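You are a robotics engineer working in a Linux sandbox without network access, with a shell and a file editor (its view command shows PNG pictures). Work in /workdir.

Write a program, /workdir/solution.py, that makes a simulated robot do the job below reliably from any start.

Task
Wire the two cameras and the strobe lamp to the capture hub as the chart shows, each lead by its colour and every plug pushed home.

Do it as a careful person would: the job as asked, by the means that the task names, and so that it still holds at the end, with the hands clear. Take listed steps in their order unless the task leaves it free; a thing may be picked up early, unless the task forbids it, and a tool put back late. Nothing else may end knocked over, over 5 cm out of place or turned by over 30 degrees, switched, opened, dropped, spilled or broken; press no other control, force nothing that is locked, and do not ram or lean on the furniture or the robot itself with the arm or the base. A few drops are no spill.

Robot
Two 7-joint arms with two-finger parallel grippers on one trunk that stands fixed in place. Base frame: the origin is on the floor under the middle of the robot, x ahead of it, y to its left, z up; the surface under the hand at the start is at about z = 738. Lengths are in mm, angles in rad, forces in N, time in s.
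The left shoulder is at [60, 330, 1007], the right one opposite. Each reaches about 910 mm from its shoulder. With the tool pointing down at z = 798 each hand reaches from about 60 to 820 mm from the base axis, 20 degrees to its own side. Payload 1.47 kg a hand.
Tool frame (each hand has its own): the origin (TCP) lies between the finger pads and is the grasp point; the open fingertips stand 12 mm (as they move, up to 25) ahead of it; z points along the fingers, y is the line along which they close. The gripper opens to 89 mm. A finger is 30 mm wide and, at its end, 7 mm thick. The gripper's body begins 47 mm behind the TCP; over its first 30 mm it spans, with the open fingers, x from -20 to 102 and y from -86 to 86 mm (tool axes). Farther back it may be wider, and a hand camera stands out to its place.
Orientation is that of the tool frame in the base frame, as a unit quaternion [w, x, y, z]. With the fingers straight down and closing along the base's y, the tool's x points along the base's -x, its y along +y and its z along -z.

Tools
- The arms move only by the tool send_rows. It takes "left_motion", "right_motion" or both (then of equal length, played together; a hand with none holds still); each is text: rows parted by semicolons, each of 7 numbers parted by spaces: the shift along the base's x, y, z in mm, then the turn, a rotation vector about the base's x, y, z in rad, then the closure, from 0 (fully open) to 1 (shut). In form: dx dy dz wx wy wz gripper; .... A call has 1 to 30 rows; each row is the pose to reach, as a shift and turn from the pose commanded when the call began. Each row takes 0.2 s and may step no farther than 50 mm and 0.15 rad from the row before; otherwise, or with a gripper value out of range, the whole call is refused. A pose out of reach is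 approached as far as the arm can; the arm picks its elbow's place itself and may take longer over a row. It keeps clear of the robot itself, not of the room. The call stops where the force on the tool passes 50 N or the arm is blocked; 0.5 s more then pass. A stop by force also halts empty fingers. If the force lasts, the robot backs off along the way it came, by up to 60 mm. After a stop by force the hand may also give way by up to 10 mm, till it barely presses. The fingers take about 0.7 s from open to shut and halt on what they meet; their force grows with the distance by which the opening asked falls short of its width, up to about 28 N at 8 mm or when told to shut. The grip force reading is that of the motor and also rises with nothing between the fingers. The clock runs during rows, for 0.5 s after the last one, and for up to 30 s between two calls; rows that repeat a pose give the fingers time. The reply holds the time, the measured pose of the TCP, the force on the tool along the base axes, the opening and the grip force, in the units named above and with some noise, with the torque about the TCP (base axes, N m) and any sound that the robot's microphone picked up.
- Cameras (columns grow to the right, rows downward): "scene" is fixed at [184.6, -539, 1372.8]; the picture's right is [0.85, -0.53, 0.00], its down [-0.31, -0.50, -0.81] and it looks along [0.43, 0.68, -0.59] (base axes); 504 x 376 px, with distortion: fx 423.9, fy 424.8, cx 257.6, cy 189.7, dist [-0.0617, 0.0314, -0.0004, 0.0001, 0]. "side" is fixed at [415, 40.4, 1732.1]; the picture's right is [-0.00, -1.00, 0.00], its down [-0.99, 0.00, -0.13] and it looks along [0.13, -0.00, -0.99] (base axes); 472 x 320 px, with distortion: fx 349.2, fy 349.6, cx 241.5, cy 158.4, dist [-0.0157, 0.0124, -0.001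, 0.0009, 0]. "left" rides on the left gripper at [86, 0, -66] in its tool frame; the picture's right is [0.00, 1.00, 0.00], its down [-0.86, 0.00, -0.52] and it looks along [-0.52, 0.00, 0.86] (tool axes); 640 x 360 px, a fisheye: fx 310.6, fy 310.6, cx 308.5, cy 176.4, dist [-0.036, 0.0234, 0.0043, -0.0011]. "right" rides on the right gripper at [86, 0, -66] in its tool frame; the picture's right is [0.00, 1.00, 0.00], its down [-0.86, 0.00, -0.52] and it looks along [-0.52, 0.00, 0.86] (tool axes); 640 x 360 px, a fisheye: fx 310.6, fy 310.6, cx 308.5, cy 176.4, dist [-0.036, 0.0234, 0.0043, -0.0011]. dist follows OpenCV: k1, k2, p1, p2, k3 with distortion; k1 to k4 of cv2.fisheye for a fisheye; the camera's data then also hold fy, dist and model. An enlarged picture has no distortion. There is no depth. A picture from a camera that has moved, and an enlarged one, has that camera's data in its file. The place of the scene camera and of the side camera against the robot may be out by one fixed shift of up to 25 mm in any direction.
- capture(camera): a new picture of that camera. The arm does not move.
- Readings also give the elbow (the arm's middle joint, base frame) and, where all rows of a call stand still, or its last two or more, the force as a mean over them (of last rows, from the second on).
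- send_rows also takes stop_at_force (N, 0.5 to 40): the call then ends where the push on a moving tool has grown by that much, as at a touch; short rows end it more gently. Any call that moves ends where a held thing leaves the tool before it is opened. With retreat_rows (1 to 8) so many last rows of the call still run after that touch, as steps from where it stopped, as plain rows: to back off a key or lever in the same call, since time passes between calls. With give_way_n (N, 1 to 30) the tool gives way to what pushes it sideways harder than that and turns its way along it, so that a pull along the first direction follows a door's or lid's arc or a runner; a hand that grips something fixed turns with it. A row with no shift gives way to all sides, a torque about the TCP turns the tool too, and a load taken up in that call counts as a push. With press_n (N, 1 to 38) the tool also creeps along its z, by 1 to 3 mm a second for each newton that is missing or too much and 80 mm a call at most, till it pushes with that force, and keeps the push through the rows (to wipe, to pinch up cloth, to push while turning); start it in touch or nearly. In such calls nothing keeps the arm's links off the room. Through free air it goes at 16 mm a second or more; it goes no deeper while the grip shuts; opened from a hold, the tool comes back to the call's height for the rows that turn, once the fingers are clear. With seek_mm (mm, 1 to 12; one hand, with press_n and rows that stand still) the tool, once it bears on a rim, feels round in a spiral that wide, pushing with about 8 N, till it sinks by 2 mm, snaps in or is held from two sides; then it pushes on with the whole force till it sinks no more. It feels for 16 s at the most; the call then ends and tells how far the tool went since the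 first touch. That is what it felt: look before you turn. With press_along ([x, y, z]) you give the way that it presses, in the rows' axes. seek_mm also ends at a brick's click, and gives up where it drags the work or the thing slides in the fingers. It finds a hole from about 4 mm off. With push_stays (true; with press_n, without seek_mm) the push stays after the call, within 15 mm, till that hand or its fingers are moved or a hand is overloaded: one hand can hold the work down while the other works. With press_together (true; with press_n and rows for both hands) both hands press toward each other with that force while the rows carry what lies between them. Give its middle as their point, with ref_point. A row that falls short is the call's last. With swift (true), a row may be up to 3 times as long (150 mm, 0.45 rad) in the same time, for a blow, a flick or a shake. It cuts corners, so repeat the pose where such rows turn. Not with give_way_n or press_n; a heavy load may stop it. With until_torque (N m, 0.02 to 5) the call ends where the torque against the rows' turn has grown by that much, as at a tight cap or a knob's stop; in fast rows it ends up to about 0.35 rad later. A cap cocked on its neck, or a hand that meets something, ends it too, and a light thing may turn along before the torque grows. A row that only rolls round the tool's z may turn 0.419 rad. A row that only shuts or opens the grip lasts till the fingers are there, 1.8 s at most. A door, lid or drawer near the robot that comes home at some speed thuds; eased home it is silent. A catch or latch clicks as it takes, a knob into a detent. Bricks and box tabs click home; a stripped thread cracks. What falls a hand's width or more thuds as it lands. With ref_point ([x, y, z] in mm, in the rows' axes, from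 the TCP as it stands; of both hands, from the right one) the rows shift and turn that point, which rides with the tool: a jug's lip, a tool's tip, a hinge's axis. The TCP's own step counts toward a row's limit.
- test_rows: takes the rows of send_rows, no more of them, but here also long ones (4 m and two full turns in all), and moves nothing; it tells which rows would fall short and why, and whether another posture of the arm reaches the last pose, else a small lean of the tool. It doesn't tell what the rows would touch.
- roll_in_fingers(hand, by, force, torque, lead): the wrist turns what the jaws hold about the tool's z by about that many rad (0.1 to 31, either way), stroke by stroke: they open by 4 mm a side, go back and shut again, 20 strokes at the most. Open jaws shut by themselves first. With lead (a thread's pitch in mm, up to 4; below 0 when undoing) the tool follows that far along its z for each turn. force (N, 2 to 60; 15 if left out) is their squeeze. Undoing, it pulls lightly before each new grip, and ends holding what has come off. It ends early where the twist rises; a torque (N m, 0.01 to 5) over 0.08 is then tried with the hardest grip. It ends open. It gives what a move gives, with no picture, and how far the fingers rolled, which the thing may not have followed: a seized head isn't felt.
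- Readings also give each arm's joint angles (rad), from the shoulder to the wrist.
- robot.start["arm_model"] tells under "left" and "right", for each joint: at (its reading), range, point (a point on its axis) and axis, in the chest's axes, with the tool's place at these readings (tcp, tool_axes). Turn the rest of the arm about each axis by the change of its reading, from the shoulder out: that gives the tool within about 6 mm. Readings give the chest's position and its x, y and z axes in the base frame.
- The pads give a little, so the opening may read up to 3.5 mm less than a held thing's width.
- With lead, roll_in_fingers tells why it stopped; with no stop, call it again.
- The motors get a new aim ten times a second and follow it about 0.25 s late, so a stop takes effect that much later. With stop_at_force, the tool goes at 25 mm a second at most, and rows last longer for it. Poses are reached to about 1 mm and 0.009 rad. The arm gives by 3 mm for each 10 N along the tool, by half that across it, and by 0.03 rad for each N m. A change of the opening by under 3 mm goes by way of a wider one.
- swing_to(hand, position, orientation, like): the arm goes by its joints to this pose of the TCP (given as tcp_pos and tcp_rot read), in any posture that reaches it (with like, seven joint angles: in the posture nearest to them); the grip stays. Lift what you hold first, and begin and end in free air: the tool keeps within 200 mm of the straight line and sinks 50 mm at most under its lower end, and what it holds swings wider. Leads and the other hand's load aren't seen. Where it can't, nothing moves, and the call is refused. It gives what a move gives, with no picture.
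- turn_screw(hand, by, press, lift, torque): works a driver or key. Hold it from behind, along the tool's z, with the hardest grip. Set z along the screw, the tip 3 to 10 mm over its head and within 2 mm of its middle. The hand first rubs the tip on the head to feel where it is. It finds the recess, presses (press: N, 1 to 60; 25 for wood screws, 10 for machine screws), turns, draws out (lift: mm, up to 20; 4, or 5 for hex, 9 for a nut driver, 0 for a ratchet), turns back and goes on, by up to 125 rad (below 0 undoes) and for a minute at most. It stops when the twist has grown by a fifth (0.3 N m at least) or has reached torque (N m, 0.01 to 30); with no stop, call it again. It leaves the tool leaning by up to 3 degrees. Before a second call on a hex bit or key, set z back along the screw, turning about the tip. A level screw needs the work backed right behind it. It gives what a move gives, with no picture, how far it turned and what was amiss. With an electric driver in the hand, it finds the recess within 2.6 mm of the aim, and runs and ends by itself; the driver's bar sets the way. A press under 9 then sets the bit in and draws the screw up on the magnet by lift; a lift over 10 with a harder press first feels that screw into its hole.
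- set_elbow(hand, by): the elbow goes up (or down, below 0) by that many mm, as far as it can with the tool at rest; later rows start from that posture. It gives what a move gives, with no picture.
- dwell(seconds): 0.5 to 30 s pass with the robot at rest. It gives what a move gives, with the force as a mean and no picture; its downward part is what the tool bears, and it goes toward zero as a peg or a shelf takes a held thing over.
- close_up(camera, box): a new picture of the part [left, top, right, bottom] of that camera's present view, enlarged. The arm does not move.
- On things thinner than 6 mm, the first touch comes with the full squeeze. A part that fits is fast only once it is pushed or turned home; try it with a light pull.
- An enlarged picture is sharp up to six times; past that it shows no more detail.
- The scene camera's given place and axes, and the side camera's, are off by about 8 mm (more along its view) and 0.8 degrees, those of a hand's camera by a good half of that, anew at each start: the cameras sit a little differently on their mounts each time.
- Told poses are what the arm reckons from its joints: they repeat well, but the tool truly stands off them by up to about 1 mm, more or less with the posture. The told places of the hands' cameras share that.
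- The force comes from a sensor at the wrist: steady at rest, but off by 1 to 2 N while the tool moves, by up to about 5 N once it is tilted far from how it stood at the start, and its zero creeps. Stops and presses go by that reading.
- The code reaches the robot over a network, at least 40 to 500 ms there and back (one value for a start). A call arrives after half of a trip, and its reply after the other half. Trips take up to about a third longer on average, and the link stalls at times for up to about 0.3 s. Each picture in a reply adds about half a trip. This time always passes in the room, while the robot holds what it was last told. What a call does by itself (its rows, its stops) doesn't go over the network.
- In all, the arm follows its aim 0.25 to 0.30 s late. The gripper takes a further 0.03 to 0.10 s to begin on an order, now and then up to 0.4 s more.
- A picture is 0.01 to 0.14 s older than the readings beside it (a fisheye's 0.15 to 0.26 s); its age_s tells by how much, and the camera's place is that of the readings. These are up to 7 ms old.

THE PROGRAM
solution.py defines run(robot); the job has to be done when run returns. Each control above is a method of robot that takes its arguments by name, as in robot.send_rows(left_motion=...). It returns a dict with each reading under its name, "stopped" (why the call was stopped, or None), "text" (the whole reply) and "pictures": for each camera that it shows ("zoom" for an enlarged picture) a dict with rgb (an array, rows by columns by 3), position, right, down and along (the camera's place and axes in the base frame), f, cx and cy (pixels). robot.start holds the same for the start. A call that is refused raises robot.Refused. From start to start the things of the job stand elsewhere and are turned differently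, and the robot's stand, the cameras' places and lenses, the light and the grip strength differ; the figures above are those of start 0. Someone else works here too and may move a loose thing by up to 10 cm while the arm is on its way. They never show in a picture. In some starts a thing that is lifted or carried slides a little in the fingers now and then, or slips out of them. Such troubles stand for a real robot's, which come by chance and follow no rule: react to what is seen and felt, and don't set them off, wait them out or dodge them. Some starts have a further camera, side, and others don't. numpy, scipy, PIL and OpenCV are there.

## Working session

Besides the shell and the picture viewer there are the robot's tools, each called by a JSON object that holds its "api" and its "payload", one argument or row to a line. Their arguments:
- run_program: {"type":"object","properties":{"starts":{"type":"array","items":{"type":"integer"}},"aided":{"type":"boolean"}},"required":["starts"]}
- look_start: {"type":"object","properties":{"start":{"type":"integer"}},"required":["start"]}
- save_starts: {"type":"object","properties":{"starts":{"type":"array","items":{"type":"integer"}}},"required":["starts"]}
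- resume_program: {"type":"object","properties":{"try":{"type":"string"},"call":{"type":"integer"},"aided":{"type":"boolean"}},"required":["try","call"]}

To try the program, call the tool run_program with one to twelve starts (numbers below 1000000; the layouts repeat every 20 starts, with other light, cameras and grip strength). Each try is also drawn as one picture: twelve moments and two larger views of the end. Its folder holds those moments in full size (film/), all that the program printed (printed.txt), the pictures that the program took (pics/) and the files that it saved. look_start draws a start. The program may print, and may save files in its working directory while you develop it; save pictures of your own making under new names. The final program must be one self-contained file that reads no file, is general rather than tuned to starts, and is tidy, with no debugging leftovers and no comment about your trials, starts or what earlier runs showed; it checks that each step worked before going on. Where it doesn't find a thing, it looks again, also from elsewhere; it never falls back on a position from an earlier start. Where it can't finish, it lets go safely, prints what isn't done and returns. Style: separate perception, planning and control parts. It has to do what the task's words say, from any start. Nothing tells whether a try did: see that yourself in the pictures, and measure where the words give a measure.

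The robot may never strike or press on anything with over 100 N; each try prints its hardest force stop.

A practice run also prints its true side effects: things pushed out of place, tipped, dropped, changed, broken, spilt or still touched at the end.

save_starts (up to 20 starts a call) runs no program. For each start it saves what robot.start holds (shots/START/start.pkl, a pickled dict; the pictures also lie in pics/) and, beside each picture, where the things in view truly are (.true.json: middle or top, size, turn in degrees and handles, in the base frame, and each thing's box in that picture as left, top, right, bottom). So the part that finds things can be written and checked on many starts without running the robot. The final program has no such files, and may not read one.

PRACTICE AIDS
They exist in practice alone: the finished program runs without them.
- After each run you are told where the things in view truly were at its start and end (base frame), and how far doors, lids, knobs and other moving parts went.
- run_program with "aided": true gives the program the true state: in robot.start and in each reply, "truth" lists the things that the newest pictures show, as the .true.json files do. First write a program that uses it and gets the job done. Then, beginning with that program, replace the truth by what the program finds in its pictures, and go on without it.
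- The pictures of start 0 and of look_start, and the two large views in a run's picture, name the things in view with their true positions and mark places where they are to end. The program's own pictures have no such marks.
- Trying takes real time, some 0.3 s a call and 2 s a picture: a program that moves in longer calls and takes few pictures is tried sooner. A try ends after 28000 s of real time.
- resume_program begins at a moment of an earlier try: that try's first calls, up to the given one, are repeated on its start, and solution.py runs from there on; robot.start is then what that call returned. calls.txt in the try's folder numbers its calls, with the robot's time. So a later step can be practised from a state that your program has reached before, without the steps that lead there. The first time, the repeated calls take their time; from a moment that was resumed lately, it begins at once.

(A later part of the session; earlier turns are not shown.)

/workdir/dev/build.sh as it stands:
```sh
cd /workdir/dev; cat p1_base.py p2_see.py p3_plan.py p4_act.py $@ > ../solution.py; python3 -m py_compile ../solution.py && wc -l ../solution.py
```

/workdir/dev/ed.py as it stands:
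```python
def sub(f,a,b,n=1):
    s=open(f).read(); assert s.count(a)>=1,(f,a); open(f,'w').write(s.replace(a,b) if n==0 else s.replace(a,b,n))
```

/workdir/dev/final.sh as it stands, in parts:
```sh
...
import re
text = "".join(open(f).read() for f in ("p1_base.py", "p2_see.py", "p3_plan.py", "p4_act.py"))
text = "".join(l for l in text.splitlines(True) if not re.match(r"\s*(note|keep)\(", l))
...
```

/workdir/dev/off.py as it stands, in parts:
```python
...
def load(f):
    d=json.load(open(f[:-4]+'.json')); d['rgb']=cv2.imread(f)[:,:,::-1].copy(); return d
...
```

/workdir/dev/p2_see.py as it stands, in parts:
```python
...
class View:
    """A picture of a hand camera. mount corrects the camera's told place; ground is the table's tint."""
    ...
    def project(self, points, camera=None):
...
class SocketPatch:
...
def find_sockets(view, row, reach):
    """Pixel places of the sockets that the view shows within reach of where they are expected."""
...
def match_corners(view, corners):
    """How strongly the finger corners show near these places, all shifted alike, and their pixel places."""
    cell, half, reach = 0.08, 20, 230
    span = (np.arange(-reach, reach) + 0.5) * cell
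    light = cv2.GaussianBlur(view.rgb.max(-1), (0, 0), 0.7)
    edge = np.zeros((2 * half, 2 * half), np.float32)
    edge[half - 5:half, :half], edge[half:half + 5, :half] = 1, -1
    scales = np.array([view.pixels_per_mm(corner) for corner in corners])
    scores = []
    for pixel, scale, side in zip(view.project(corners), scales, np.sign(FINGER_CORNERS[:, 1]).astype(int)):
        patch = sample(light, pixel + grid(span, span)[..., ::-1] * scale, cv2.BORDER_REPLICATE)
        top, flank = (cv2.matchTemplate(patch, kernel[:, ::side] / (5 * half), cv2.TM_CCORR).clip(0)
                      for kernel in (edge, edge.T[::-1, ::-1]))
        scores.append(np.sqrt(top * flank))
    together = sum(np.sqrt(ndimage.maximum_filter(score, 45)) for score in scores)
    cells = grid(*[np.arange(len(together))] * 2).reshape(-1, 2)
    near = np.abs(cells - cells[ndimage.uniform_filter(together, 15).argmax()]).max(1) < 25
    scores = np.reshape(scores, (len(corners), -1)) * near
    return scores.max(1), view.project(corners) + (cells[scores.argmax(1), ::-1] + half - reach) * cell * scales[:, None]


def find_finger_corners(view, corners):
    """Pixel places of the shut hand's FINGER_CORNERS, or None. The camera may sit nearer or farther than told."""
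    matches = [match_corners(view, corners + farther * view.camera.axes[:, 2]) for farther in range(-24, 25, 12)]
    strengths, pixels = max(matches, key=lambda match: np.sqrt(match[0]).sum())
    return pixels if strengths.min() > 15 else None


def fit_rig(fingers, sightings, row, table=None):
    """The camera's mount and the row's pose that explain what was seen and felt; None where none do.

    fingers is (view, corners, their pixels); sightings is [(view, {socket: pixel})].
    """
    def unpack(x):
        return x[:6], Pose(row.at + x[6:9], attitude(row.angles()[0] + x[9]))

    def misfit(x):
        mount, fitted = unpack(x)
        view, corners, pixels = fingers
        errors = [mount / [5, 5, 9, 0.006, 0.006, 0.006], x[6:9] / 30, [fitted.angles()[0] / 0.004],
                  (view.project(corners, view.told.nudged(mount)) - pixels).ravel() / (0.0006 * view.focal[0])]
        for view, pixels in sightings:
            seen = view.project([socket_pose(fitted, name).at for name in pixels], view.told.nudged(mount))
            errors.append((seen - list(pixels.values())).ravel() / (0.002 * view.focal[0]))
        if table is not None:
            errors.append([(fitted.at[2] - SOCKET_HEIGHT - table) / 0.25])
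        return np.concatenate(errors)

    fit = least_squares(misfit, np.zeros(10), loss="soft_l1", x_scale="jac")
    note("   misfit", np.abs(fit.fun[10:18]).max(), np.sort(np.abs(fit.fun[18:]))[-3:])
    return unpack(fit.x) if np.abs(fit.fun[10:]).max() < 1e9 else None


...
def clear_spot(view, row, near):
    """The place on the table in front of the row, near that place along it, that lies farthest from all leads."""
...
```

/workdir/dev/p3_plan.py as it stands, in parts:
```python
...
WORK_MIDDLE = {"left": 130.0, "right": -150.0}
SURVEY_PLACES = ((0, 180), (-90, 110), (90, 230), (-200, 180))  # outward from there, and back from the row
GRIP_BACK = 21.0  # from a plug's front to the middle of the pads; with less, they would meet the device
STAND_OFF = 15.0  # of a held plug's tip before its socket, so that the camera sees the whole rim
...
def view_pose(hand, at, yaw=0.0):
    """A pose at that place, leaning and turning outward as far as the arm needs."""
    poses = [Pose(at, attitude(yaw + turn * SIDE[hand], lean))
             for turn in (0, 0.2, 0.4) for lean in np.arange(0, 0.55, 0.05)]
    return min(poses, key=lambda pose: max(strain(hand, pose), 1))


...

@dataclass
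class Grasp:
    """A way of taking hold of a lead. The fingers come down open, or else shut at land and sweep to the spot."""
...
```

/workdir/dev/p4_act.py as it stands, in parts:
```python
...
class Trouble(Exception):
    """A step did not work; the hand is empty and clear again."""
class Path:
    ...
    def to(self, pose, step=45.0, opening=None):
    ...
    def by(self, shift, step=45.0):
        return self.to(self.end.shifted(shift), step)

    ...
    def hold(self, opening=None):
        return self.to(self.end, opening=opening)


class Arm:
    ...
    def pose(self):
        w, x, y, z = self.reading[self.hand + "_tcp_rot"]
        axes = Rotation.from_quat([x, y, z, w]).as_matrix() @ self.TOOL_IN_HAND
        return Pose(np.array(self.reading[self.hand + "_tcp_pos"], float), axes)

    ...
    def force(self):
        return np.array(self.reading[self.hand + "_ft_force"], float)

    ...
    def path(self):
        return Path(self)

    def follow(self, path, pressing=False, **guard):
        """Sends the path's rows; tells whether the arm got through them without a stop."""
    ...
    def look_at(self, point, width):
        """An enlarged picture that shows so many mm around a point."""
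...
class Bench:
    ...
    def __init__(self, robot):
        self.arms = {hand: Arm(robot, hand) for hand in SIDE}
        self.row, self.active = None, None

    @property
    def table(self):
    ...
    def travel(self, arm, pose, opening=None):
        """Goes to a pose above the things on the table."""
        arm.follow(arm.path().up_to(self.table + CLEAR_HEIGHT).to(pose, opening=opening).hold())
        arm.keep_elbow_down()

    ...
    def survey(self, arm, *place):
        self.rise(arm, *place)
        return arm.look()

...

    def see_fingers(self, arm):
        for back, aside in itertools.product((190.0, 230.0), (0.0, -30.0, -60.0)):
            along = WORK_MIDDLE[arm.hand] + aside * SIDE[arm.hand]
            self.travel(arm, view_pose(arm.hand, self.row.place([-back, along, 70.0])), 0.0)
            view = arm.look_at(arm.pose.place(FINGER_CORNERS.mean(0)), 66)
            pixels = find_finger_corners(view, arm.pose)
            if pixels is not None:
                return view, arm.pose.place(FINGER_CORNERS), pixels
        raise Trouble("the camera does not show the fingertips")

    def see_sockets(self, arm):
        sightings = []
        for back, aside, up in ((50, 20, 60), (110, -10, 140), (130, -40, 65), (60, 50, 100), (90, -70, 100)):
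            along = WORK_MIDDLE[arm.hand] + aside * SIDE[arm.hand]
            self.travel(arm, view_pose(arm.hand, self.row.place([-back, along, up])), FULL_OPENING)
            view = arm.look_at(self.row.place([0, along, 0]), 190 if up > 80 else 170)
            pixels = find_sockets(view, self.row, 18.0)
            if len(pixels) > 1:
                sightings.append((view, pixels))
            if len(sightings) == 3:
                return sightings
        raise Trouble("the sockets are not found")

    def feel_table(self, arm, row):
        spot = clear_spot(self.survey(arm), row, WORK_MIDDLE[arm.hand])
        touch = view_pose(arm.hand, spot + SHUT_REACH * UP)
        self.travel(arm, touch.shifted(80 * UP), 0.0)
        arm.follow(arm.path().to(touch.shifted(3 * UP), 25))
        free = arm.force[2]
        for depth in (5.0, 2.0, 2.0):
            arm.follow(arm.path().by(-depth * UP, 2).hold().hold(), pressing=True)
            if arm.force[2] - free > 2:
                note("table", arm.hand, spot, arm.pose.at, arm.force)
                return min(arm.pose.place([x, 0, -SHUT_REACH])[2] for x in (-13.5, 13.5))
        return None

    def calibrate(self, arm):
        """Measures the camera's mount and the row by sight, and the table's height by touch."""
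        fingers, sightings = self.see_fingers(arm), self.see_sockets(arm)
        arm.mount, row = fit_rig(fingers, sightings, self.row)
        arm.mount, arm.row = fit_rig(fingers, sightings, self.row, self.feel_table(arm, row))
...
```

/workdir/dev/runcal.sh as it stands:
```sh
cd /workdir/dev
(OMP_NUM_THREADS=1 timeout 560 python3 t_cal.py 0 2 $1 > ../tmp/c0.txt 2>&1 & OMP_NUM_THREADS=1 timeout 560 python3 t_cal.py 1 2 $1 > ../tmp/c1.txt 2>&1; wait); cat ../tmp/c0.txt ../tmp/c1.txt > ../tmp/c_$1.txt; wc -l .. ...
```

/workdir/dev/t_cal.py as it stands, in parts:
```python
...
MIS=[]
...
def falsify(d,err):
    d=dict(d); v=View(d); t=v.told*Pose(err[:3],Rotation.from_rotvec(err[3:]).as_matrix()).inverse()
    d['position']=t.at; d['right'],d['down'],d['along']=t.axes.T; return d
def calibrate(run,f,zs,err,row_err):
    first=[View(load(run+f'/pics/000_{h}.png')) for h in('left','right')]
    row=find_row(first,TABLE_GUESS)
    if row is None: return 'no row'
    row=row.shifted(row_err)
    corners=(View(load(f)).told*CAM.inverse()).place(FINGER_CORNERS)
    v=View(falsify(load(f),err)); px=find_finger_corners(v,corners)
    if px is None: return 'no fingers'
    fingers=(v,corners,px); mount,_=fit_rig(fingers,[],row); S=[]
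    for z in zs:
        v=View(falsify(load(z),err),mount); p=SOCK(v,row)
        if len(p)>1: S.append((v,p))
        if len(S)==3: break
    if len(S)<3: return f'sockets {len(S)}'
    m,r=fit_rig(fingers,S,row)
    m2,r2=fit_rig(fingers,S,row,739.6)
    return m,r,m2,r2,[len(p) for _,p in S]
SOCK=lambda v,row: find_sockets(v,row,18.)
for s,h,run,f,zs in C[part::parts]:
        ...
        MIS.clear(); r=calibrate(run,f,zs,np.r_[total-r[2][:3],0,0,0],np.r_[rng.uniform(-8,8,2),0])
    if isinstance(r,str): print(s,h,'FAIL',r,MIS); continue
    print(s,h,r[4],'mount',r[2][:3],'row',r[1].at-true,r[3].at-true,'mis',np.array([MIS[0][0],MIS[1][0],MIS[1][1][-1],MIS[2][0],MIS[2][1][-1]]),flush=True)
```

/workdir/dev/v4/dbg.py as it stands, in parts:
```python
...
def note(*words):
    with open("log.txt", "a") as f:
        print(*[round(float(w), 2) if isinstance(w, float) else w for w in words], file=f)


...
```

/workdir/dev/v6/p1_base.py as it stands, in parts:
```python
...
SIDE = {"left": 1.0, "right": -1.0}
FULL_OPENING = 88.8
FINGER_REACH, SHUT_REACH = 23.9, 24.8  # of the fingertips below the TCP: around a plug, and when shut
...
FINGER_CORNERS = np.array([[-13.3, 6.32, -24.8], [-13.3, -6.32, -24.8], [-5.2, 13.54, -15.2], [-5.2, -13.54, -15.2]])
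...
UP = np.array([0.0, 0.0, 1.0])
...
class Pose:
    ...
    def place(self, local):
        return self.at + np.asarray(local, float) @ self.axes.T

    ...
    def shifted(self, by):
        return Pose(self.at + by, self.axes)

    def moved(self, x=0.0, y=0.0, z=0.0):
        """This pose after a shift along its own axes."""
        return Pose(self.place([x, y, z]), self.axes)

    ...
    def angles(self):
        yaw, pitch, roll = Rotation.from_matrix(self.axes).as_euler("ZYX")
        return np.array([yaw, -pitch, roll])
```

View /workdir/tmp/m.png

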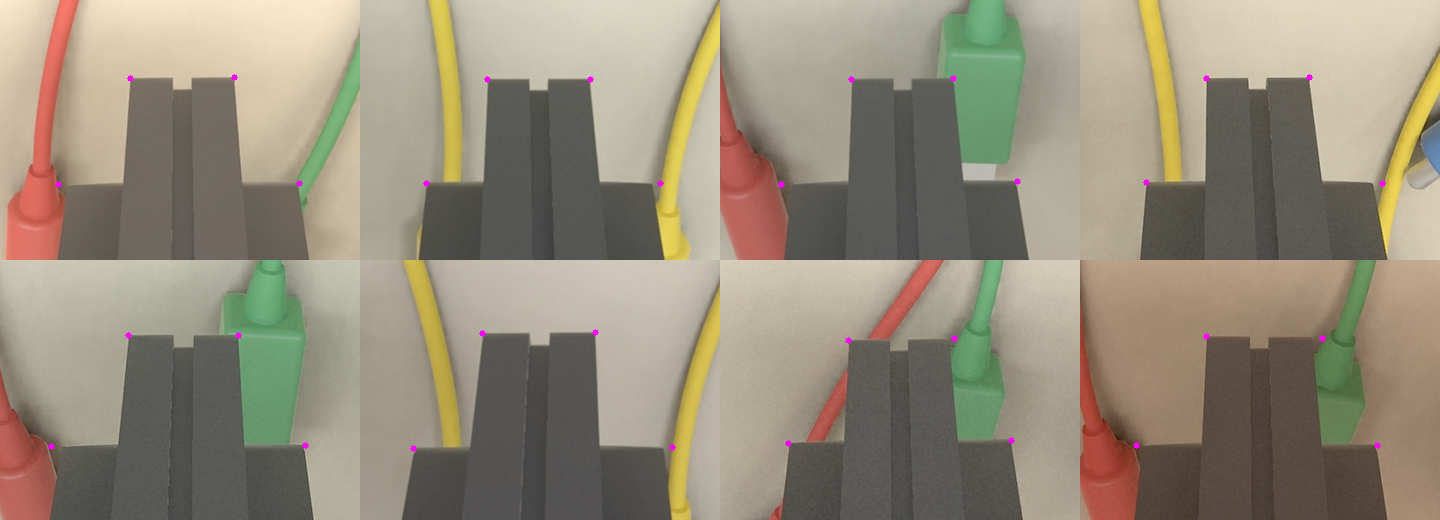

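```bash
cd /workdir/dev; python3 - <<'EOF'
from ed import sub
sub('p2_see.py','< 1e9 else None','< 6 else None')
sub('p2_see.py','''    return scores.max(1), view.project(corners) + (cells[scores.argmax(1), ::-1] + half - reach) * cell * scales[:, None]
''','''    shifts = (cells[scores.argmax(1), ::-1] + half - reach) * cell
    return scores.max(1), view.project(corners) + shifts * scales[:, None]
''')
s=open('p4_act.py').read()
a=s.index('    def see_fingers'); b=s.index('@dataclass\nclass Pick')
new='''    def see_fingers(self, arm):
        """Sets the camera's mount by where it shows the shut fingers, and gives that sighting."""
        for width, back, aside in itertools.product((66, 90), (190.0, 230.0), (0.0, -30.0, -60.0)):
            along = WORK_MIDDLE[arm.hand] + aside * SIDE[arm.hand]
            self.travel(arm, view_pose(arm.hand, self.row.place([-back, along, 70.0])), 0.0)
            corners = arm.pose.place(FINGER_CORNERS)
            view = arm.look_at(corners.mean(0), width)
            pixels = find_finger_corners(view, corners)
            fit = pixels is not None and fit_rig((view, corners, pixels), [], self.row)
            if fit:
                arm.mount = fit[0]
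                return view, corners, pixels
        raise Trouble("the camera does not show the fingertips")

    def see_sockets(self, arm, fingers):
        """Three sightings of sockets that agree with each other and with that of the fingers."""
        sightings = []
        for back, aside, up in SOCKET_VIEWS:
            along = WORK_MIDDLE[arm.hand] + aside * SIDE[arm.hand]
            self.travel(arm, view_pose(arm.hand, self.row.place([-back, along, up])), FULL_OPENING)
            view = arm.look_at(self.row.place([0, along, 0]), 190 if up > 80 else 170)
            pixels = max((find_sockets(view, self.row.moved(ahead), 18.0) for ahead in (0, -12, 12)), key=len)
            if len(pixels) > 1:
                sightings.append((view, pixels))
                for three in itertools.combinations(sightings, 3):
                    if fit_rig(fingers, three, self.row):
                        return three
        raise Trouble("the sockets are not found")

    def feel_table(self, arm, row):
        spot = clear_spot(self.survey(arm), row, WORK_MIDDLE[arm.hand])
        touch = view_pose(arm.hand, spot + SHUT_REACH * UP)
        self.travel(arm, touch.shifted(80 * UP), 0.0)
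        arm.follow(arm.path().to(touch.shifted(3 * UP), 25))
        free = arm.force[2]
        for depth in (5.0, 2.0, 2.0, 2.0, 2.0):
            arm.follow(arm.path().by(-depth * UP, 2).hold().hold(), pressing=True)
            if arm.force[2] - free > 2:
                note("table", arm.hand, spot, arm.pose.at, arm.force)
                return min(arm.pose.place([x, 0, -SHUT_REACH])[2] for x in (-13.5, 13.5))
        raise Trouble("the table is not felt where it was seen")

    def calibrate(self, arm):
        """Measures the camera's mount and the row by sight, and the table's height by touch."""
        fingers = self.see_fingers(arm)
        sightings = self.see_sockets(arm, fingers)
        arm.mount, row = fit_rig(fingers, sightings, self.row)
        fit = fit_rig(fingers, sightings, self.row, self.feel_table(arm, row))
        if fit is None:
            raise Trouble("the table is not felt where it was seen")
        arm.mount, arm.row = fit
        note("rig", arm.hand, [len(s[1]) for s in sightings], arm.mount[:3], np.degrees(arm.mount[3:]), arm.row.at, np.degrees(arm.row.angles()[0]))
        self.row = arm.row


'''
open('p4_act.py','w').write(s[:a]+new+s[b:])
sub('p3_plan.py','''GRIP_BACK = 21.0''','''SOCKET_VIEWS = (  # back from the row, outward from there, and up from the sockets
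    (50, 20, 60), (110, -10, 140), (130, -40, 65), (60, 50, 100), (90, -70, 100), (100, 20, 70), (70, -20, 110))
GRIP_BACK = 21.0''')
sub('t_cal.py','''SOCK=lambda v,row: find_sockets(v,row,18.)''','''SOCK=lambda v,row: max((find_sockets(v,row.moved(a),18.) for a in (0,-12,12)),key=len)''')
sub('t_cal.py','''    fingers=(v,corners,px); mount,_=fit_rig(fingers,[],row); S=[]''','''    fingers=(v,corners,px); fit=fit_rig(fingers,[],row); S=[]
    if not fit: return 'fingers rejected'
    mount=fit[0]''')
sub('t_cal.py','''    if len(S)<3: return f'sockets {len(S)}'
''','''    if len(S)<3: return f'sockets {[len(SOCK(View(falsify(load(z),err),mount),row)) for z in zs]}'
    if not (fit_rig(fingers,S,row) and fit_rig(fingers,S,row,739.6)): return 'rejected'
    del MIS[1:]
''')
sub('t_cal.py',"print(s,h,'FAIL',r,MIS)","print(s,h,'FAIL',r,[(round(float(a),1),b) for a,b in MIS])")
EOF
time sh runcal.sh plain
```

```text
131 ../tmp/c_plain.txt
1001 right FAIL fingers rejected [(9.6, array([], dtype=float64))]
220 right FAIL fingers rejected [(11.5, array([], dtype=float64))]
205 right FAIL fingers rejected [(11.8, array([], dtype=float64))]
1017 left FAIL fingers rejected [(9.1, array([], dtype=float64))]
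1000 left FAIL fingers rejected [(11.7, array([], dtype=float64))]
220 left FAIL fingers rejected [(13.3, array([], dtype=float64))]
113 left FAIL fingers rejected [(8.9, array([], dtype=float64))]
110 left FAIL no fingers []
1018 right [2, 3, 3] mount [-7.02  0.31 19.6 ] row [ 0.65 -0.1  -0.59] [ 0.56 -0.09 -0.43] mis [2.1  3.15 0.86 3.09 0.93]
1018 left [3, 4, 2] mount [-4.11 -1.55 -3.58] row [1.73 0.62 0.56] [ 2.17  0.67 -0.21] mis [1.38 1.46 1.89 1.86 2.11]
123
mean [ 0.81  0.69 -0.26  0.97  0.73  0.23  1.22  0.7  -0.27  1.08  1.34  0.74  1.45  1.  ]
std  [3.25 2.8  6.22 0.71 0.86 0.67 0.79 0.86 0.18 0.58 0.64 0.45 0.69 0.63]
min  [ -7.02  -7.08 -11.82  -0.75  -1.75  -1.58  -0.94  -1.65  -0.55   0.22   0.24   0.19   0.38   0.25]
max  [ 9.43  6.53 19.6   2.79  2.39  1.81  3.18  2.31  0.52  5.28  4.62  3.65  5.24  3.7 ]
1018 right [2, 3, 3] mount [-7.02  0.31 19.6 ] row [ 0.65 -0.1  -0.59] [ 0.56 -0.09 -0.43] mis [2.1  3.15 0.86 3.09 0.93]
1008 right [2, 4, 3] mount [1.03 3.23 9.81] row [ 1.83  0.73 -0.76] [ 1.64  0.8  -0.44] mis [5.28 4.62 0.42 5.24 0.53]
118 right [2, 4, 3] mount [-3.1   3.37 -3.54] row [0.18 2.39 0.31] [ 0.45  2.31 -0.31] mis [1.23 1.16 0.99 1.31 1.19]
1006 left [3, 4, 3] mount [ 0.93  1.85 -0.11] row [2.36 0.73 1.81] [3.01 0.67 0.49] mis [1.15 1.95 0.79 1.63 3.55]
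236 left [3, 4, 2] mount [ 1.65 -1.77  4.71] row [1.14 0.84 1.62] [1.76 0.85 0.52] mis [1.55 1.85 1.01 2.45 3.67]
228 left [3, 4, 3] mount [ 1.05  4.3  -2.47] row [2.79 2.27 0.1 ] [ 2.97  2.28 -0.31] mis [0.52 0.77 1.8  0.66 1.65]
202 left [2, 4, 3] mount [3.45 3.21 2.81] row [2.46 1.49 1.22] [ 3.18  1.23 -0.07] mis [0.7  0.93 1.47 1.07 1.33]
116 left [3, 3, 2] mount [-1.35  4.8  13.74] row [ 1.69  0.51 -0.14] [ 1.78  0.54 -0.35] mis [0.88 1.54 3.65 1.62 3.7 ]
105 left [3, 3, 2] mount [-5.84  2.38  5.43] row [ 0.56 -0.72  1.74] [ 1.34 -0.46  0.42] mis [0.65 0.57 0.57 0.85 3.26]
real	2m11.647s
user	4m6.110s
sys	0m2.856s
```

```bash
cd /workdir/dev; python3 - <<'EOF'
from ed import sub
sub('p2_see.py','''    return unpack(fit.x) if np.abs(fit.fun[10:]).max() < 6 else None''','''    return unpack(fit.x) if np.abs(fit.fun[10:]).max() < (12 if sightings else 4) else None''')
sub('p3_plan.py','''SOCKET_VIEWS = (''','''FINGER_VIEWS = list(itertools.product((66, 90), (190, 230), (0, -30, -60)))  # width shown, back, outward
SOCKET_VIEWS = (''')
sub('p4_act.py','''in itertools.product((66, 90), (190.0, 230.0), (0.0, -30.0, -60.0)):''','''in itertools.islice(self.finger_views[arm.hand], len(FINGER_VIEWS)):''')
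sub('p4_act.py','''        self.row, self.active = None, None
''','''        self.row, self.active = None, None
        self.finger_views = {hand: itertools.cycle(FINGER_VIEWS) for hand in SIDE}  # a new try takes the next one
''')
EOF
time sh runcal.sh big
```

```text
131 ../tmp/c_big.txt
1008 right FAIL fingers rejected [(5.3, array([], dtype=float64))]
1001 right FAIL fingers rejected [(9.6, array([], dtype=float64))]
220 right FAIL fingers rejected [(11.5, array([], dtype=float64))]
205 right FAIL fingers rejected [(11.8, array([], dtype=float64))]
1017 left FAIL fingers rejected [(9.1, array([], dtype=float64))]
1000 left FAIL fingers rejected [(11.7, array([], dtype=float64))]
220 left FAIL fingers rejected [(13.3, array([], dtype=float64))]
113 left FAIL fingers rejected [(8.9, array([], dtype=float64))]
110 left FAIL no fingers []
1018 right [2, 3, 2] mount [  2.49   5.59 -22.1 ] row [ 0.41  0.03 -0.42] [ 0.39  0.03 -0.4 ] mis [1.98 3.19 0.84 3.19 0.84]
1018 left [3, 3, 2] mount [  7.83  -2.1  -22.06] row [1.66 0.59 0.71] [ 2.22  0.69 -0.25] mis [1.71 1.7  1.85 2.4  2.03]
122
mean [ 0.3   1.1   0.9   0.93  0.73  0.28  1.2   0.7  -0.26  1.07  1.36  0.76  1.48  1.03]
std  [ 7.22  6.88 21.57  0.72  0.87  0.66  0.8   0.87  0.18  0.59  0.69  0.44  0.73  0.63]
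min  [-11.89 -11.71 -27.51  -1.04  -1.73  -1.73  -0.94  -1.68  -0.57   0.35   0.32   0.15   0.42   0.19]
max  [11.87 11.58 28.02  2.79  2.43  1.78  3.32  2.29  0.71  3.66  3.75  3.19  3.77  4.44]
1009 right [2, 4, 3] mount [-7.23 -9.79 22.65] row [2.45 0.63 0.67] [ 2.79  0.48 -0.22] mis [0.91 1.24 0.44 1.55 0.7 ]
233 right [2, 3, 3] mount [  2.71 -11.31  15.74] row [ 0.01  1.03 -0.34] [ 0.05  1.02 -0.39] mis [3.19 3.75 0.46 3.77 0.44]
204 right [2, 4, 3] mount [ 4.05 11.03 24.52] row [ 0.38  0.68 -0.83] [ 0.24  0.76 -0.45] mis [3.66 3.23 0.45 3.39 0.48]
236 left [3, 4, 2] mount [ -3.75   0.95 -17.84] row [1.07 0.87 1.78] [1.7  0.9  0.71] mis [1.79 1.89 1.07 2.42 4.44]
228 left [3, 4, 3] mount [ -2.94  -1.89 -23.68] row [2.79 2.25 0.12] [ 2.98  2.26 -0.31] mis [0.54 0.93 1.79 0.82 1.65]
204 left [3, 4, 3] mount [-6.92  9.73 15.13] row [ 1.43 -0.37  0.76] [ 1.9  -0.38 -0.15] mis [3.37 3.45 0.59 3.66 1.  ]
202 left [2, 4, 3] mount [ -5.67   8.37 -25.28] row [2.66 1.5  1.04] [ 3.32  1.25 -0.13] mis [0.55 1.17 1.62 1.31 1.07]
116 left [2, 3, 2] mount [-8.04 11.01 21.75] row [0.97 0.13 0.13] [ 1.25  0.33 -0.34] mis [1.22 2.38 3.19 2.53 3.31]
6 left [3, 4, 3] mount [-9.78  3.08 23.03] row [2.23 1.31 1.36] [2.77 1.34 0.23] mis [2.66 3.23 1.58 3.76 2.52]
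real	4m27.014s
user	8m24.625s
sys	0m5.598s
```

```bash
cd /workdir/dev; sh build.sh dbg.py; python3 undef.py ../solution.py | grep -v "unused local"
```

```text
1462 ../solution.py
unused globals ['run']
long lines [1458, 1460, 1462]
```

{"api": "run_program", "payload": {
  "starts": [1018,1020,1023,1025,1026,1028,1032,1038]
}}

```text
start 1018: the program ran to its end; ended at 515 s after 275 calls; force stops 0; side effects: none; picture: runs/025_start1018/film.png
truly, at the start (base frame, mm): red lead middle [574.0, 77.0, 747.0]; red plug middle [677.0, 58.0, 749.0], turned -116.0 degrees; red plug middle [640.0, -3.0, 748.0], turned -126.0 degrees; green lead middle [552.0, 98.0, 743.0]; green plug middle [639.0, 154.0, 747.0], turned -71.0 degrees; green plug middle [655.0, 105.0, 747.0], turned -71.0 degrees; blue lead middle [511.0, -65.0, 743.0]; blue plug middle [610.0, -45.0, 747.0], turned -94.0 degrees; blue plug middle [607.0, -97.0, 747.0], turned -94.0 degrees; orange lead middle [483.0, -245.0, 743.0]; orange plug middle [585.0, -231.0, 747.0], turned -97.0 degrees; orange plug middle [579.0, -283.0, 747.0], turned -97.0 degrees; yellow lead middle [526.0, -153.0, 743.0]; yellow plug middle [626.0, -138.0, 747.0], turned -96.0 degrees; yellow plug middle [621.0, -189.0, 747.0], turned -96.0 degrees; marker block middle [614.0, 355.0, 752.0], turned -96.0 degrees
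truly, at the end (base frame, mm): red lead middle [614.0, 110.0, 761.0]; red plug middle [702.0, 197.0, 778.0], turned -90.0 degrees; red plug middle [702.0, 24.0, 778.0], turned -91.0 degrees; green lead middle [606.0, 108.0, 764.0]; green plug middle [704.0, 153.0, 778.0], turned -90.0 degrees; green plug middle [704.0, 68.0, 778.0], turned -90.0 degrees; blue lead middle [608.0, -129.0, 762.0]; blue plug middle [702.0, -64.0, 778.0], turned -90.0 degrees; blue plug middle [702.0, -193.0, 778.0], turned -90.0 degrees; orange lead middle [621.0, -128.0, 769.0]; orange plug middle [704.0, -20.0, 778.0], turned -90.0 degrees; orange plug middle [704.0, -236.0, 778.0], turned -90.0 degrees; yellow lead middle [620.0, -212.0, 765.0]; yellow plug middle [702.0, -108.0, 778.0], turned -89.0 degrees; yellow plug middle [702.0, -317.0, 778.0], turned -91.0 degrees; marker block middle [559.0, 455.0, 752.0], turned -6.0 degrees
all ten plugs are home

start 1020: the program ran to its end; ended at 492 s after 282 calls; force stops 0; side effects: none; picture: runs/025_start1020/film.png
truly, at the start (base frame, mm): red lead middle [475.0, 135.0, 743.0]; red plug middle [568.0, 175.0, 747.0], turned -82.0 degrees; red plug middle [576.0, 124.0, 747.0], turned -82.0 degrees; green lead middle [432.0, 259.0, 743.0]; green plug middle [534.0, 279.0, 747.0], turned -94.0 degrees; green plug middle [530.0, 227.0, 747.0], turned -94.0 degrees; blue lead middle [457.0, 49.0, 747.0]; blue plug middle [549.0, 77.0, 748.0], turned 113.0 degrees; blue plug middle [528.0, -8.0, 747.0], turned 47.0 degrees; orange lead middle [474.0, -195.0, 743.0]; orange plug middle [559.0, -137.0, 747.0], turned -70.0 degrees; orange plug middle [576.0, -186.0, 747.0], turned -70.0 degrees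; yellow lead middle [501.0, -51.0, 743.0]; yellow plug middle [600.0, -32.0, 747.0], turned -94.0 degrees; yellow plug middle [597.0, -84.0, 747.0], turned -95.0 degrees; marker block middle [564.0, 455.0, 752.0], turned -96.0 degrees
truly, at the end (base frame, mm): red lead middle [563.0, 210.0, 761.0]; red plug middle [652.0, 297.0, 778.0], turned -90.0 degrees; red plug middle [652.0, 124.0, 778.0], turned -91.0 degrees; green lead middle [556.0, 211.0, 763.0]; green plug middle [654.0, 253.0, 778.0], turned -90.0 degrees; green plug middle [654.0, 168.0, 778.0], turned -90.0 degrees; blue lead middle [573.0, -36.0, 775.0]; blue plug middle [652.0, 36.0, 778.0], turned 92.0 degrees; blue plug middle [652.0, -93.0, 778.0], turned 90.0 degrees; orange lead middle [572.0, -30.0, 766.0]; orange plug middle [654.0, 80.0, 778.0], turned -89.0 degrees; orange plug middle [654.0, -136.0, 778.0], turned -90.0 degrees; yellow lead middle [570.0, -112.0, 763.0]; yellow plug middle [652.0, -8.0, 779.0], turned -89.0 degrees; yellow plug middle [652.0, -217.0, 778.0], turned -90.0 degrees; marker block middle [564.0, 455.0, 752.0], turned -96.0 degrees
all ten plugs are home

start 1023: the program ran to its end; ended at 616 s after 273 calls; force stops 0; side effects: none; picture: runs/025_start1023/film.png
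truly, at the start (base frame, mm): red lead middle [492.0, 138.0, 743.0]; red plug middle [591.0, 156.0, 747.0], turned -95.0 degrees; red plug middle [587.0, 104.0, 747.0], turned -95.0 degrees; green lead middle [553.0, 316.0, 743.0]; green plug middle [654.0, 295.0, 747.0], turned -116.0 degrees; green plug middle [631.0, 248.0, 747.0], turned -116.0 degrees; blue lead middle [548.0, 19.0, 743.0]; blue plug middle [640.0, 60.0, 747.0], turned -81.0 degrees; blue plug middle [648.0, 9.0, 747.0], turned -81.0 degrees; orange lead middle [550.0, -198.0, 743.0]; orange plug middle [653.0, -191.0, 747.0], turned -101.0 degrees; orange plug middle [643.0, -242.0, 747.0], turned -101.0 degrees; yellow lead middle [537.0, -104.0, 747.0]; yellow plug middle [633.0, -79.0, 747.0], turned 112.0 degrees; yellow plug middle [621.0, -126.0, 748.0], turned 65.0 degrees
truly, at the end (base frame, mm): red lead middle [614.0, 209.0, 761.0]; red plug middle [702.0, 297.0, 778.0], turned -90.0 degrees; red plug middle [702.0, 124.0, 778.0], turned -90.0 degrees; green lead middle [606.0, 211.0, 764.0]; green plug middle [704.0, 253.0, 778.0], turned -90.0 degrees; green plug middle [704.0, 168.0, 778.0], turned -90.0 degrees; blue lead middle [608.0, -30.0, 764.0]; blue plug middle [702.0, 36.0, 778.0], turned -90.0 degrees; blue plug middle [702.0, -93.0, 778.0], turned -90.0 degrees; orange lead middle [621.0, -29.0, 771.0]; orange plug middle [704.0, 80.0, 778.0], turned -90.0 degrees; orange plug middle [704.0, -137.0, 778.0], turned -90.0 degrees; yellow lead middle [621.0, -112.0, 771.0]; yellow plug middle [702.0, -217.0, 778.0], turned 89.0 degrees; yellow plug middle [702.0, -8.0, 778.0], turned 91.0 degrees; marker block middle [559.0, 555.0, 752.0], turned -6.0 degrees
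all ten plugs are home

start 1025: the program ran to its end; ended at 564 s after 265 calls; force stops 0; side effects: none; picture: runs/025_start1025/film.png
truly, at the start (base frame, mm): red lead middle [500.0, 44.0, 744.0]; red plug middle [575.0, 111.0, 747.0], turned -62.0 degrees; red plug middle [600.0, 66.0, 747.0], turned -64.0 degrees; green lead middle [476.0, 183.0, 743.0]; green plug middle [567.0, 232.0, 747.0], turned -76.0 degrees; green plug middle [579.0, 181.0, 747.0], turned -76.0 degrees; blue lead middle [507.0, -9.0, 744.0]; blue plug middle [603.0, 22.0, 748.0], turned -89.0 degrees; blue plug middle [607.0, -33.0, 747.0], turned -88.0 degrees; orange lead middle [463.0, -216.0, 743.0]; orange plug middle [566.0, -223.0, 747.0], turned -109.0 degrees; orange plug middle [549.0, -272.0, 747.0], turned -109.0 degrees; yellow lead middle [500.0, -120.0, 743.0]; yellow plug middle [599.0, -98.0, 747.0], turned -92.0 degrees; yellow plug middle [597.0, -150.0, 747.0], turned -92.0 degrees; marker block middle [564.0, 405.0, 752.0], turned -96.0 degrees
truly, at the end (base frame, mm): red lead middle [582.0, 128.0, 769.0]; red plug middle [652.0, 247.0, 778.0], turned -90.0 degrees; red plug middle [652.0, 74.0, 778.0], turned -89.0 degrees; green lead middle [555.0, 161.0, 767.0]; green plug middle [654.0, 203.0, 778.0], turned -90.0 degrees; green plug middle [654.0, 118.0, 778.0], turned -90.0 degrees; blue lead middle [581.0, -38.0, 769.0]; blue plug middle [652.0, -14.0, 778.0], turned -91.0 degrees; blue plug middle [652.0, -142.0, 778.0], turned -92.0 degrees; orange lead middle [571.0, -79.0, 769.0]; orange plug middle [654.0, 30.0, 778.0], turned -90.0 degrees; orange plug middle [654.0, -186.0, 778.0], turned -90.0 degrees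; yellow lead middle [570.0, -162.0, 762.0]; yellow plug middle [652.0, -58.0, 778.0], turned -89.0 degrees; yellow plug middle [652.0, -267.0, 778.0], turned -90.0 degrees; marker block middle [509.0, 505.0, 752.0], turned -6.0 degrees
all ten plugs are home

start 1026: the program ran to its end; ended at 537 s after 268 calls; force stops 0; side effects: none; picture: runs/025_start1026/film.png
truly, at the start (base frame, mm): red lead middle [473.0, 120.0, 743.0]; red plug middle [574.0, 122.0, 747.0], turned -104.0 degrees; red plug middle [562.0, 72.0, 747.0], turned -104.0 degrees; green lead middle [497.0, 209.0, 743.0]; green plug middle [583.0, 266.0, 747.0], turned -71.0 degrees; green plug middle [600.0, 216.0, 747.0], turned -71.0 degrees; blue lead middle [490.0, -46.0, 743.0]; blue plug middle [572.0, 15.0, 747.0], turned -66.0 degrees; blue plug middle [588.0, -32.0, 747.0], turned -68.0 degrees; orange lead middle [474.0, -206.0, 743.0]; orange plug middle [576.0, -192.0, 747.0], turned -97.0 degrees; orange plug middle [570.0, -243.0, 747.0], turned -97.0 degrees; yellow lead middle [470.0, -114.0, 744.0]; yellow plug middle [569.0, -100.0, 748.0], turned -94.0 degrees; yellow plug middle [566.0, -150.0, 747.0], turned -98.0 degrees; marker block middle [564.0, 405.0, 752.0], turned -96.0 degrees
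truly, at the end (base frame, mm): red lead middle [564.0, 159.0, 760.0]; red plug middle [652.0, 247.0, 778.0], turned -90.0 degrees; red plug middle [652.0, 74.0, 778.0], turned -91.0 degrees; green lead middle [556.0, 160.0, 764.0]; green plug middle [654.0, 203.0, 778.0], turned -90.0 degrees; green plug middle [654.0, 118.0, 778.0], turned -90.0 degrees; blue lead middle [558.0, -79.0, 764.0]; blue plug middle [652.0, -14.0, 778.0], turned -90.0 degrees; blue plug middle [652.0, -143.0, 778.0], turned -90.0 degrees; orange lead middle [571.0, -79.0, 770.0]; orange plug middle [654.0, 30.0, 778.0], turned -89.0 degrees; orange plug middle [654.0, -187.0, 778.0], turned -90.0 degrees; yellow lead middle [570.0, -162.0, 765.0]; yellow plug middle [652.0, -58.0, 778.0], turned -89.0 degrees; yellow plug middle [652.0, -267.0, 778.0], turned -91.0 degrees; marker block middle [509.0, 505.0, 752.0], turned -6.0 degrees
all ten plugs are home

start 1028: the program ran to its end; ended at 482 s after 244 calls; force stops 0; side effects: none; picture: runs/025_start1028/film.png
truly, at the start (base frame, mm): red lead middle [452.0, 41.0, 743.0]; red plug middle [525.0, 112.0, 747.0], turned -60.0 degrees; red plug middle [550.0, 66.0, 747.0], turned -61.0 degrees; green lead middle [422.0, 232.0, 743.0]; green plug middle [523.0, 214.0, 747.0], turned -115.0 degrees; green plug middle [501.0, 167.0, 747.0], turned -115.0 degrees; blue lead middle [406.0, -12.0, 744.0]; blue plug middle [505.0, 3.0, 748.0], turned -94.0 degrees; blue plug middle [501.0, -49.0, 747.0], turned -98.0 degrees; orange lead middle [458.0, -210.0, 743.0]; orange plug middle [561.0, -200.0, 747.0], turned -99.0 degrees; orange plug middle [552.0, -252.0, 747.0], turned -99.0 degrees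; yellow lead middle [431.0, -105.0, 743.0]; yellow plug middle [532.0, -93.0, 747.0], turned -98.0 degrees; yellow plug middle [525.0, -144.0, 747.0], turned -98.0 degrees; marker block middle [514.0, 405.0, 752.0], turned -96.0 degrees
truly, at the end (base frame, mm): red lead middle [514.0, 160.0, 761.0]; red plug middle [602.0, 247.0, 778.0], turned -90.0 degrees; red plug middle [602.0, 75.0, 779.0], turned -91.0 degrees; green lead middle [506.0, 161.0, 764.0]; green plug middle [604.0, 203.0, 778.0], turned -90.0 degrees; green plug middle [604.0, 118.0, 778.0], turned -90.0 degrees; blue lead middle [508.0, -79.0, 763.0]; blue plug middle [602.0, -14.0, 778.0], turned -90.0 degrees; blue plug middle [602.0, -143.0, 779.0], turned -90.0 degrees; orange lead middle [521.0, -78.0, 770.0]; orange plug middle [604.0, 30.0, 778.0], turned -90.0 degrees; orange plug middle [604.0, -187.0, 778.0], turned -90.0 degrees; yellow lead middle [520.0, -162.0, 765.0]; yellow plug middle [602.0, -58.0, 779.0], turned -89.0 degrees; yellow plug middle [602.0, -267.0, 778.0], turned -90.0 degrees; marker block middle [459.0, 505.0, 752.0], turned -6.0 degrees
all ten plugs are home

start 1032: the program ran to its end; ended at 495 s after 275 calls; force stops 0; side effects: none; picture: runs/025_start1032/film.png
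truly, at the start (base frame, mm): red lead middle [452.0, 85.0, 747.0]; red plug middle [541.0, 99.0, 748.0], turned 107.0 degrees; red plug middle [540.0, 49.0, 747.0], turned 61.0 degrees; green lead middle [492.0, 196.0, 743.0]; green plug middle [593.0, 215.0, 747.0], turned -94.0 degrees; green plug middle [589.0, 163.0, 747.0], turned -94.0 degrees; blue lead middle [509.0, -45.0, 743.0]; blue plug middle [608.0, -22.0, 747.0], turned -87.0 degrees; blue plug middle [605.0, -72.0, 747.0], turned -92.0 degrees; orange lead middle [485.0, -240.0, 744.0]; orange plug middle [586.0, -265.0, 748.0], turned -118.0 degrees; orange plug middle [560.0, -311.0, 747.0], turned -119.0 degrees; yellow lead middle [508.0, -170.0, 743.0]; yellow plug middle [593.0, -116.0, 747.0], turned -72.0 degrees; yellow plug middle [609.0, -165.0, 747.0], turned -72.0 degrees; marker block middle [564.0, 355.0, 752.0], turned -96.0 degrees
truly, at the end (base frame, mm): red lead middle [564.0, 111.0, 768.0]; red plug middle [652.0, 24.0, 778.0], turned 90.0 degrees; red plug middle [652.0, 197.0, 778.0], turned 90.0 degrees; green lead middle [555.0, 111.0, 766.0]; green plug middle [654.0, 153.0, 778.0], turned -90.0 degrees; green plug middle [654.0, 68.0, 778.0], turned -90.0 degrees; blue lead middle [558.0, -129.0, 762.0]; blue plug middle [652.0, -64.0, 779.0], turned -89.0 degrees; blue plug middle [652.0, -193.0, 778.0], turned -90.0 degrees; orange lead middle [571.0, -128.0, 769.0]; orange plug middle [654.0, -20.0, 778.0], turned -90.0 degrees; orange plug middle [654.0, -237.0, 778.0], turned -90.0 degrees; yellow lead middle [570.0, -212.0, 764.0]; yellow plug middle [652.0, -108.0, 779.0], turned -89.0 degrees; yellow plug middle [652.0, -317.0, 778.0], turned -90.0 degrees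; marker block middle [509.0, 455.0, 752.0], turned -6.0 degrees
all ten plugs are home

start 1038: the program ran to its end; ended at 510 s after 266 calls; force stops 0; side effects: none; picture: runs/025_start1038/film.png
truly, at the start (base frame, mm): red lead middle [574.0, 77.0, 747.0]; red plug middle [677.0, 58.0, 749.0], turned -116.0 degrees; red plug middle [640.0, -3.0, 748.0], turned -126.0 degrees; green lead middle [552.0, 98.0, 743.0]; green plug middle [639.0, 154.0, 747.0], turned -71.0 degrees; green plug middle [655.0, 105.0, 747.0], turned -71.0 degrees; blue lead middle [511.0, -65.0, 743.0]; blue plug middle [610.0, -45.0, 747.0], turned -94.0 degrees; blue plug middle [607.0, -97.0, 747.0], turned -94.0 degrees; orange lead middle [483.0, -245.0, 743.0]; orange plug middle [585.0, -231.0, 747.0], turned -97.0 degrees; orange plug middle [579.0, -283.0, 747.0], turned -97.0 degrees; yellow lead middle [526.0, -153.0, 743.0]; yellow plug middle [626.0, -138.0, 747.0], turned -96.0 degrees; yellow plug middle [621.0, -189.0, 747.0], turned -96.0 degrees; marker block middle [614.0, 355.0, 752.0], turned -96.0 degrees
truly, at the end (base frame, mm): red lead middle [613.0, 110.0, 761.0]; red plug middle [702.0, 197.0, 778.0], turned -90.0 degrees; red plug middle [702.0, 24.0, 778.0], turned -91.0 degrees; green lead middle [606.0, 108.0, 764.0]; green plug middle [704.0, 153.0, 778.0], turned -90.0 degrees; green plug middle [704.0, 68.0, 778.0], turned -90.0 degrees; blue lead middle [609.0, -129.0, 762.0]; blue plug middle [702.0, -64.0, 778.0], turned -90.0 degrees; blue plug middle [702.0, -193.0, 778.0], turned -90.0 degrees; orange lead middle [621.0, -128.0, 769.0]; orange plug middle [704.0, -20.0, 778.0], turned -90.0 degrees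; orange plug middle [704.0, -236.0, 778.0], turned -90.0 degrees; yellow lead middle [620.0, -211.0, 763.0]; yellow plug middle [702.0, -108.0, 778.0], turned -90.0 degrees; yellow plug middle [702.0, -317.0, 778.0], turned -90.0 degrees; marker block middle [559.0, 455.0, 752.0], turned -6.0 degrees
all ten plugs are home
```

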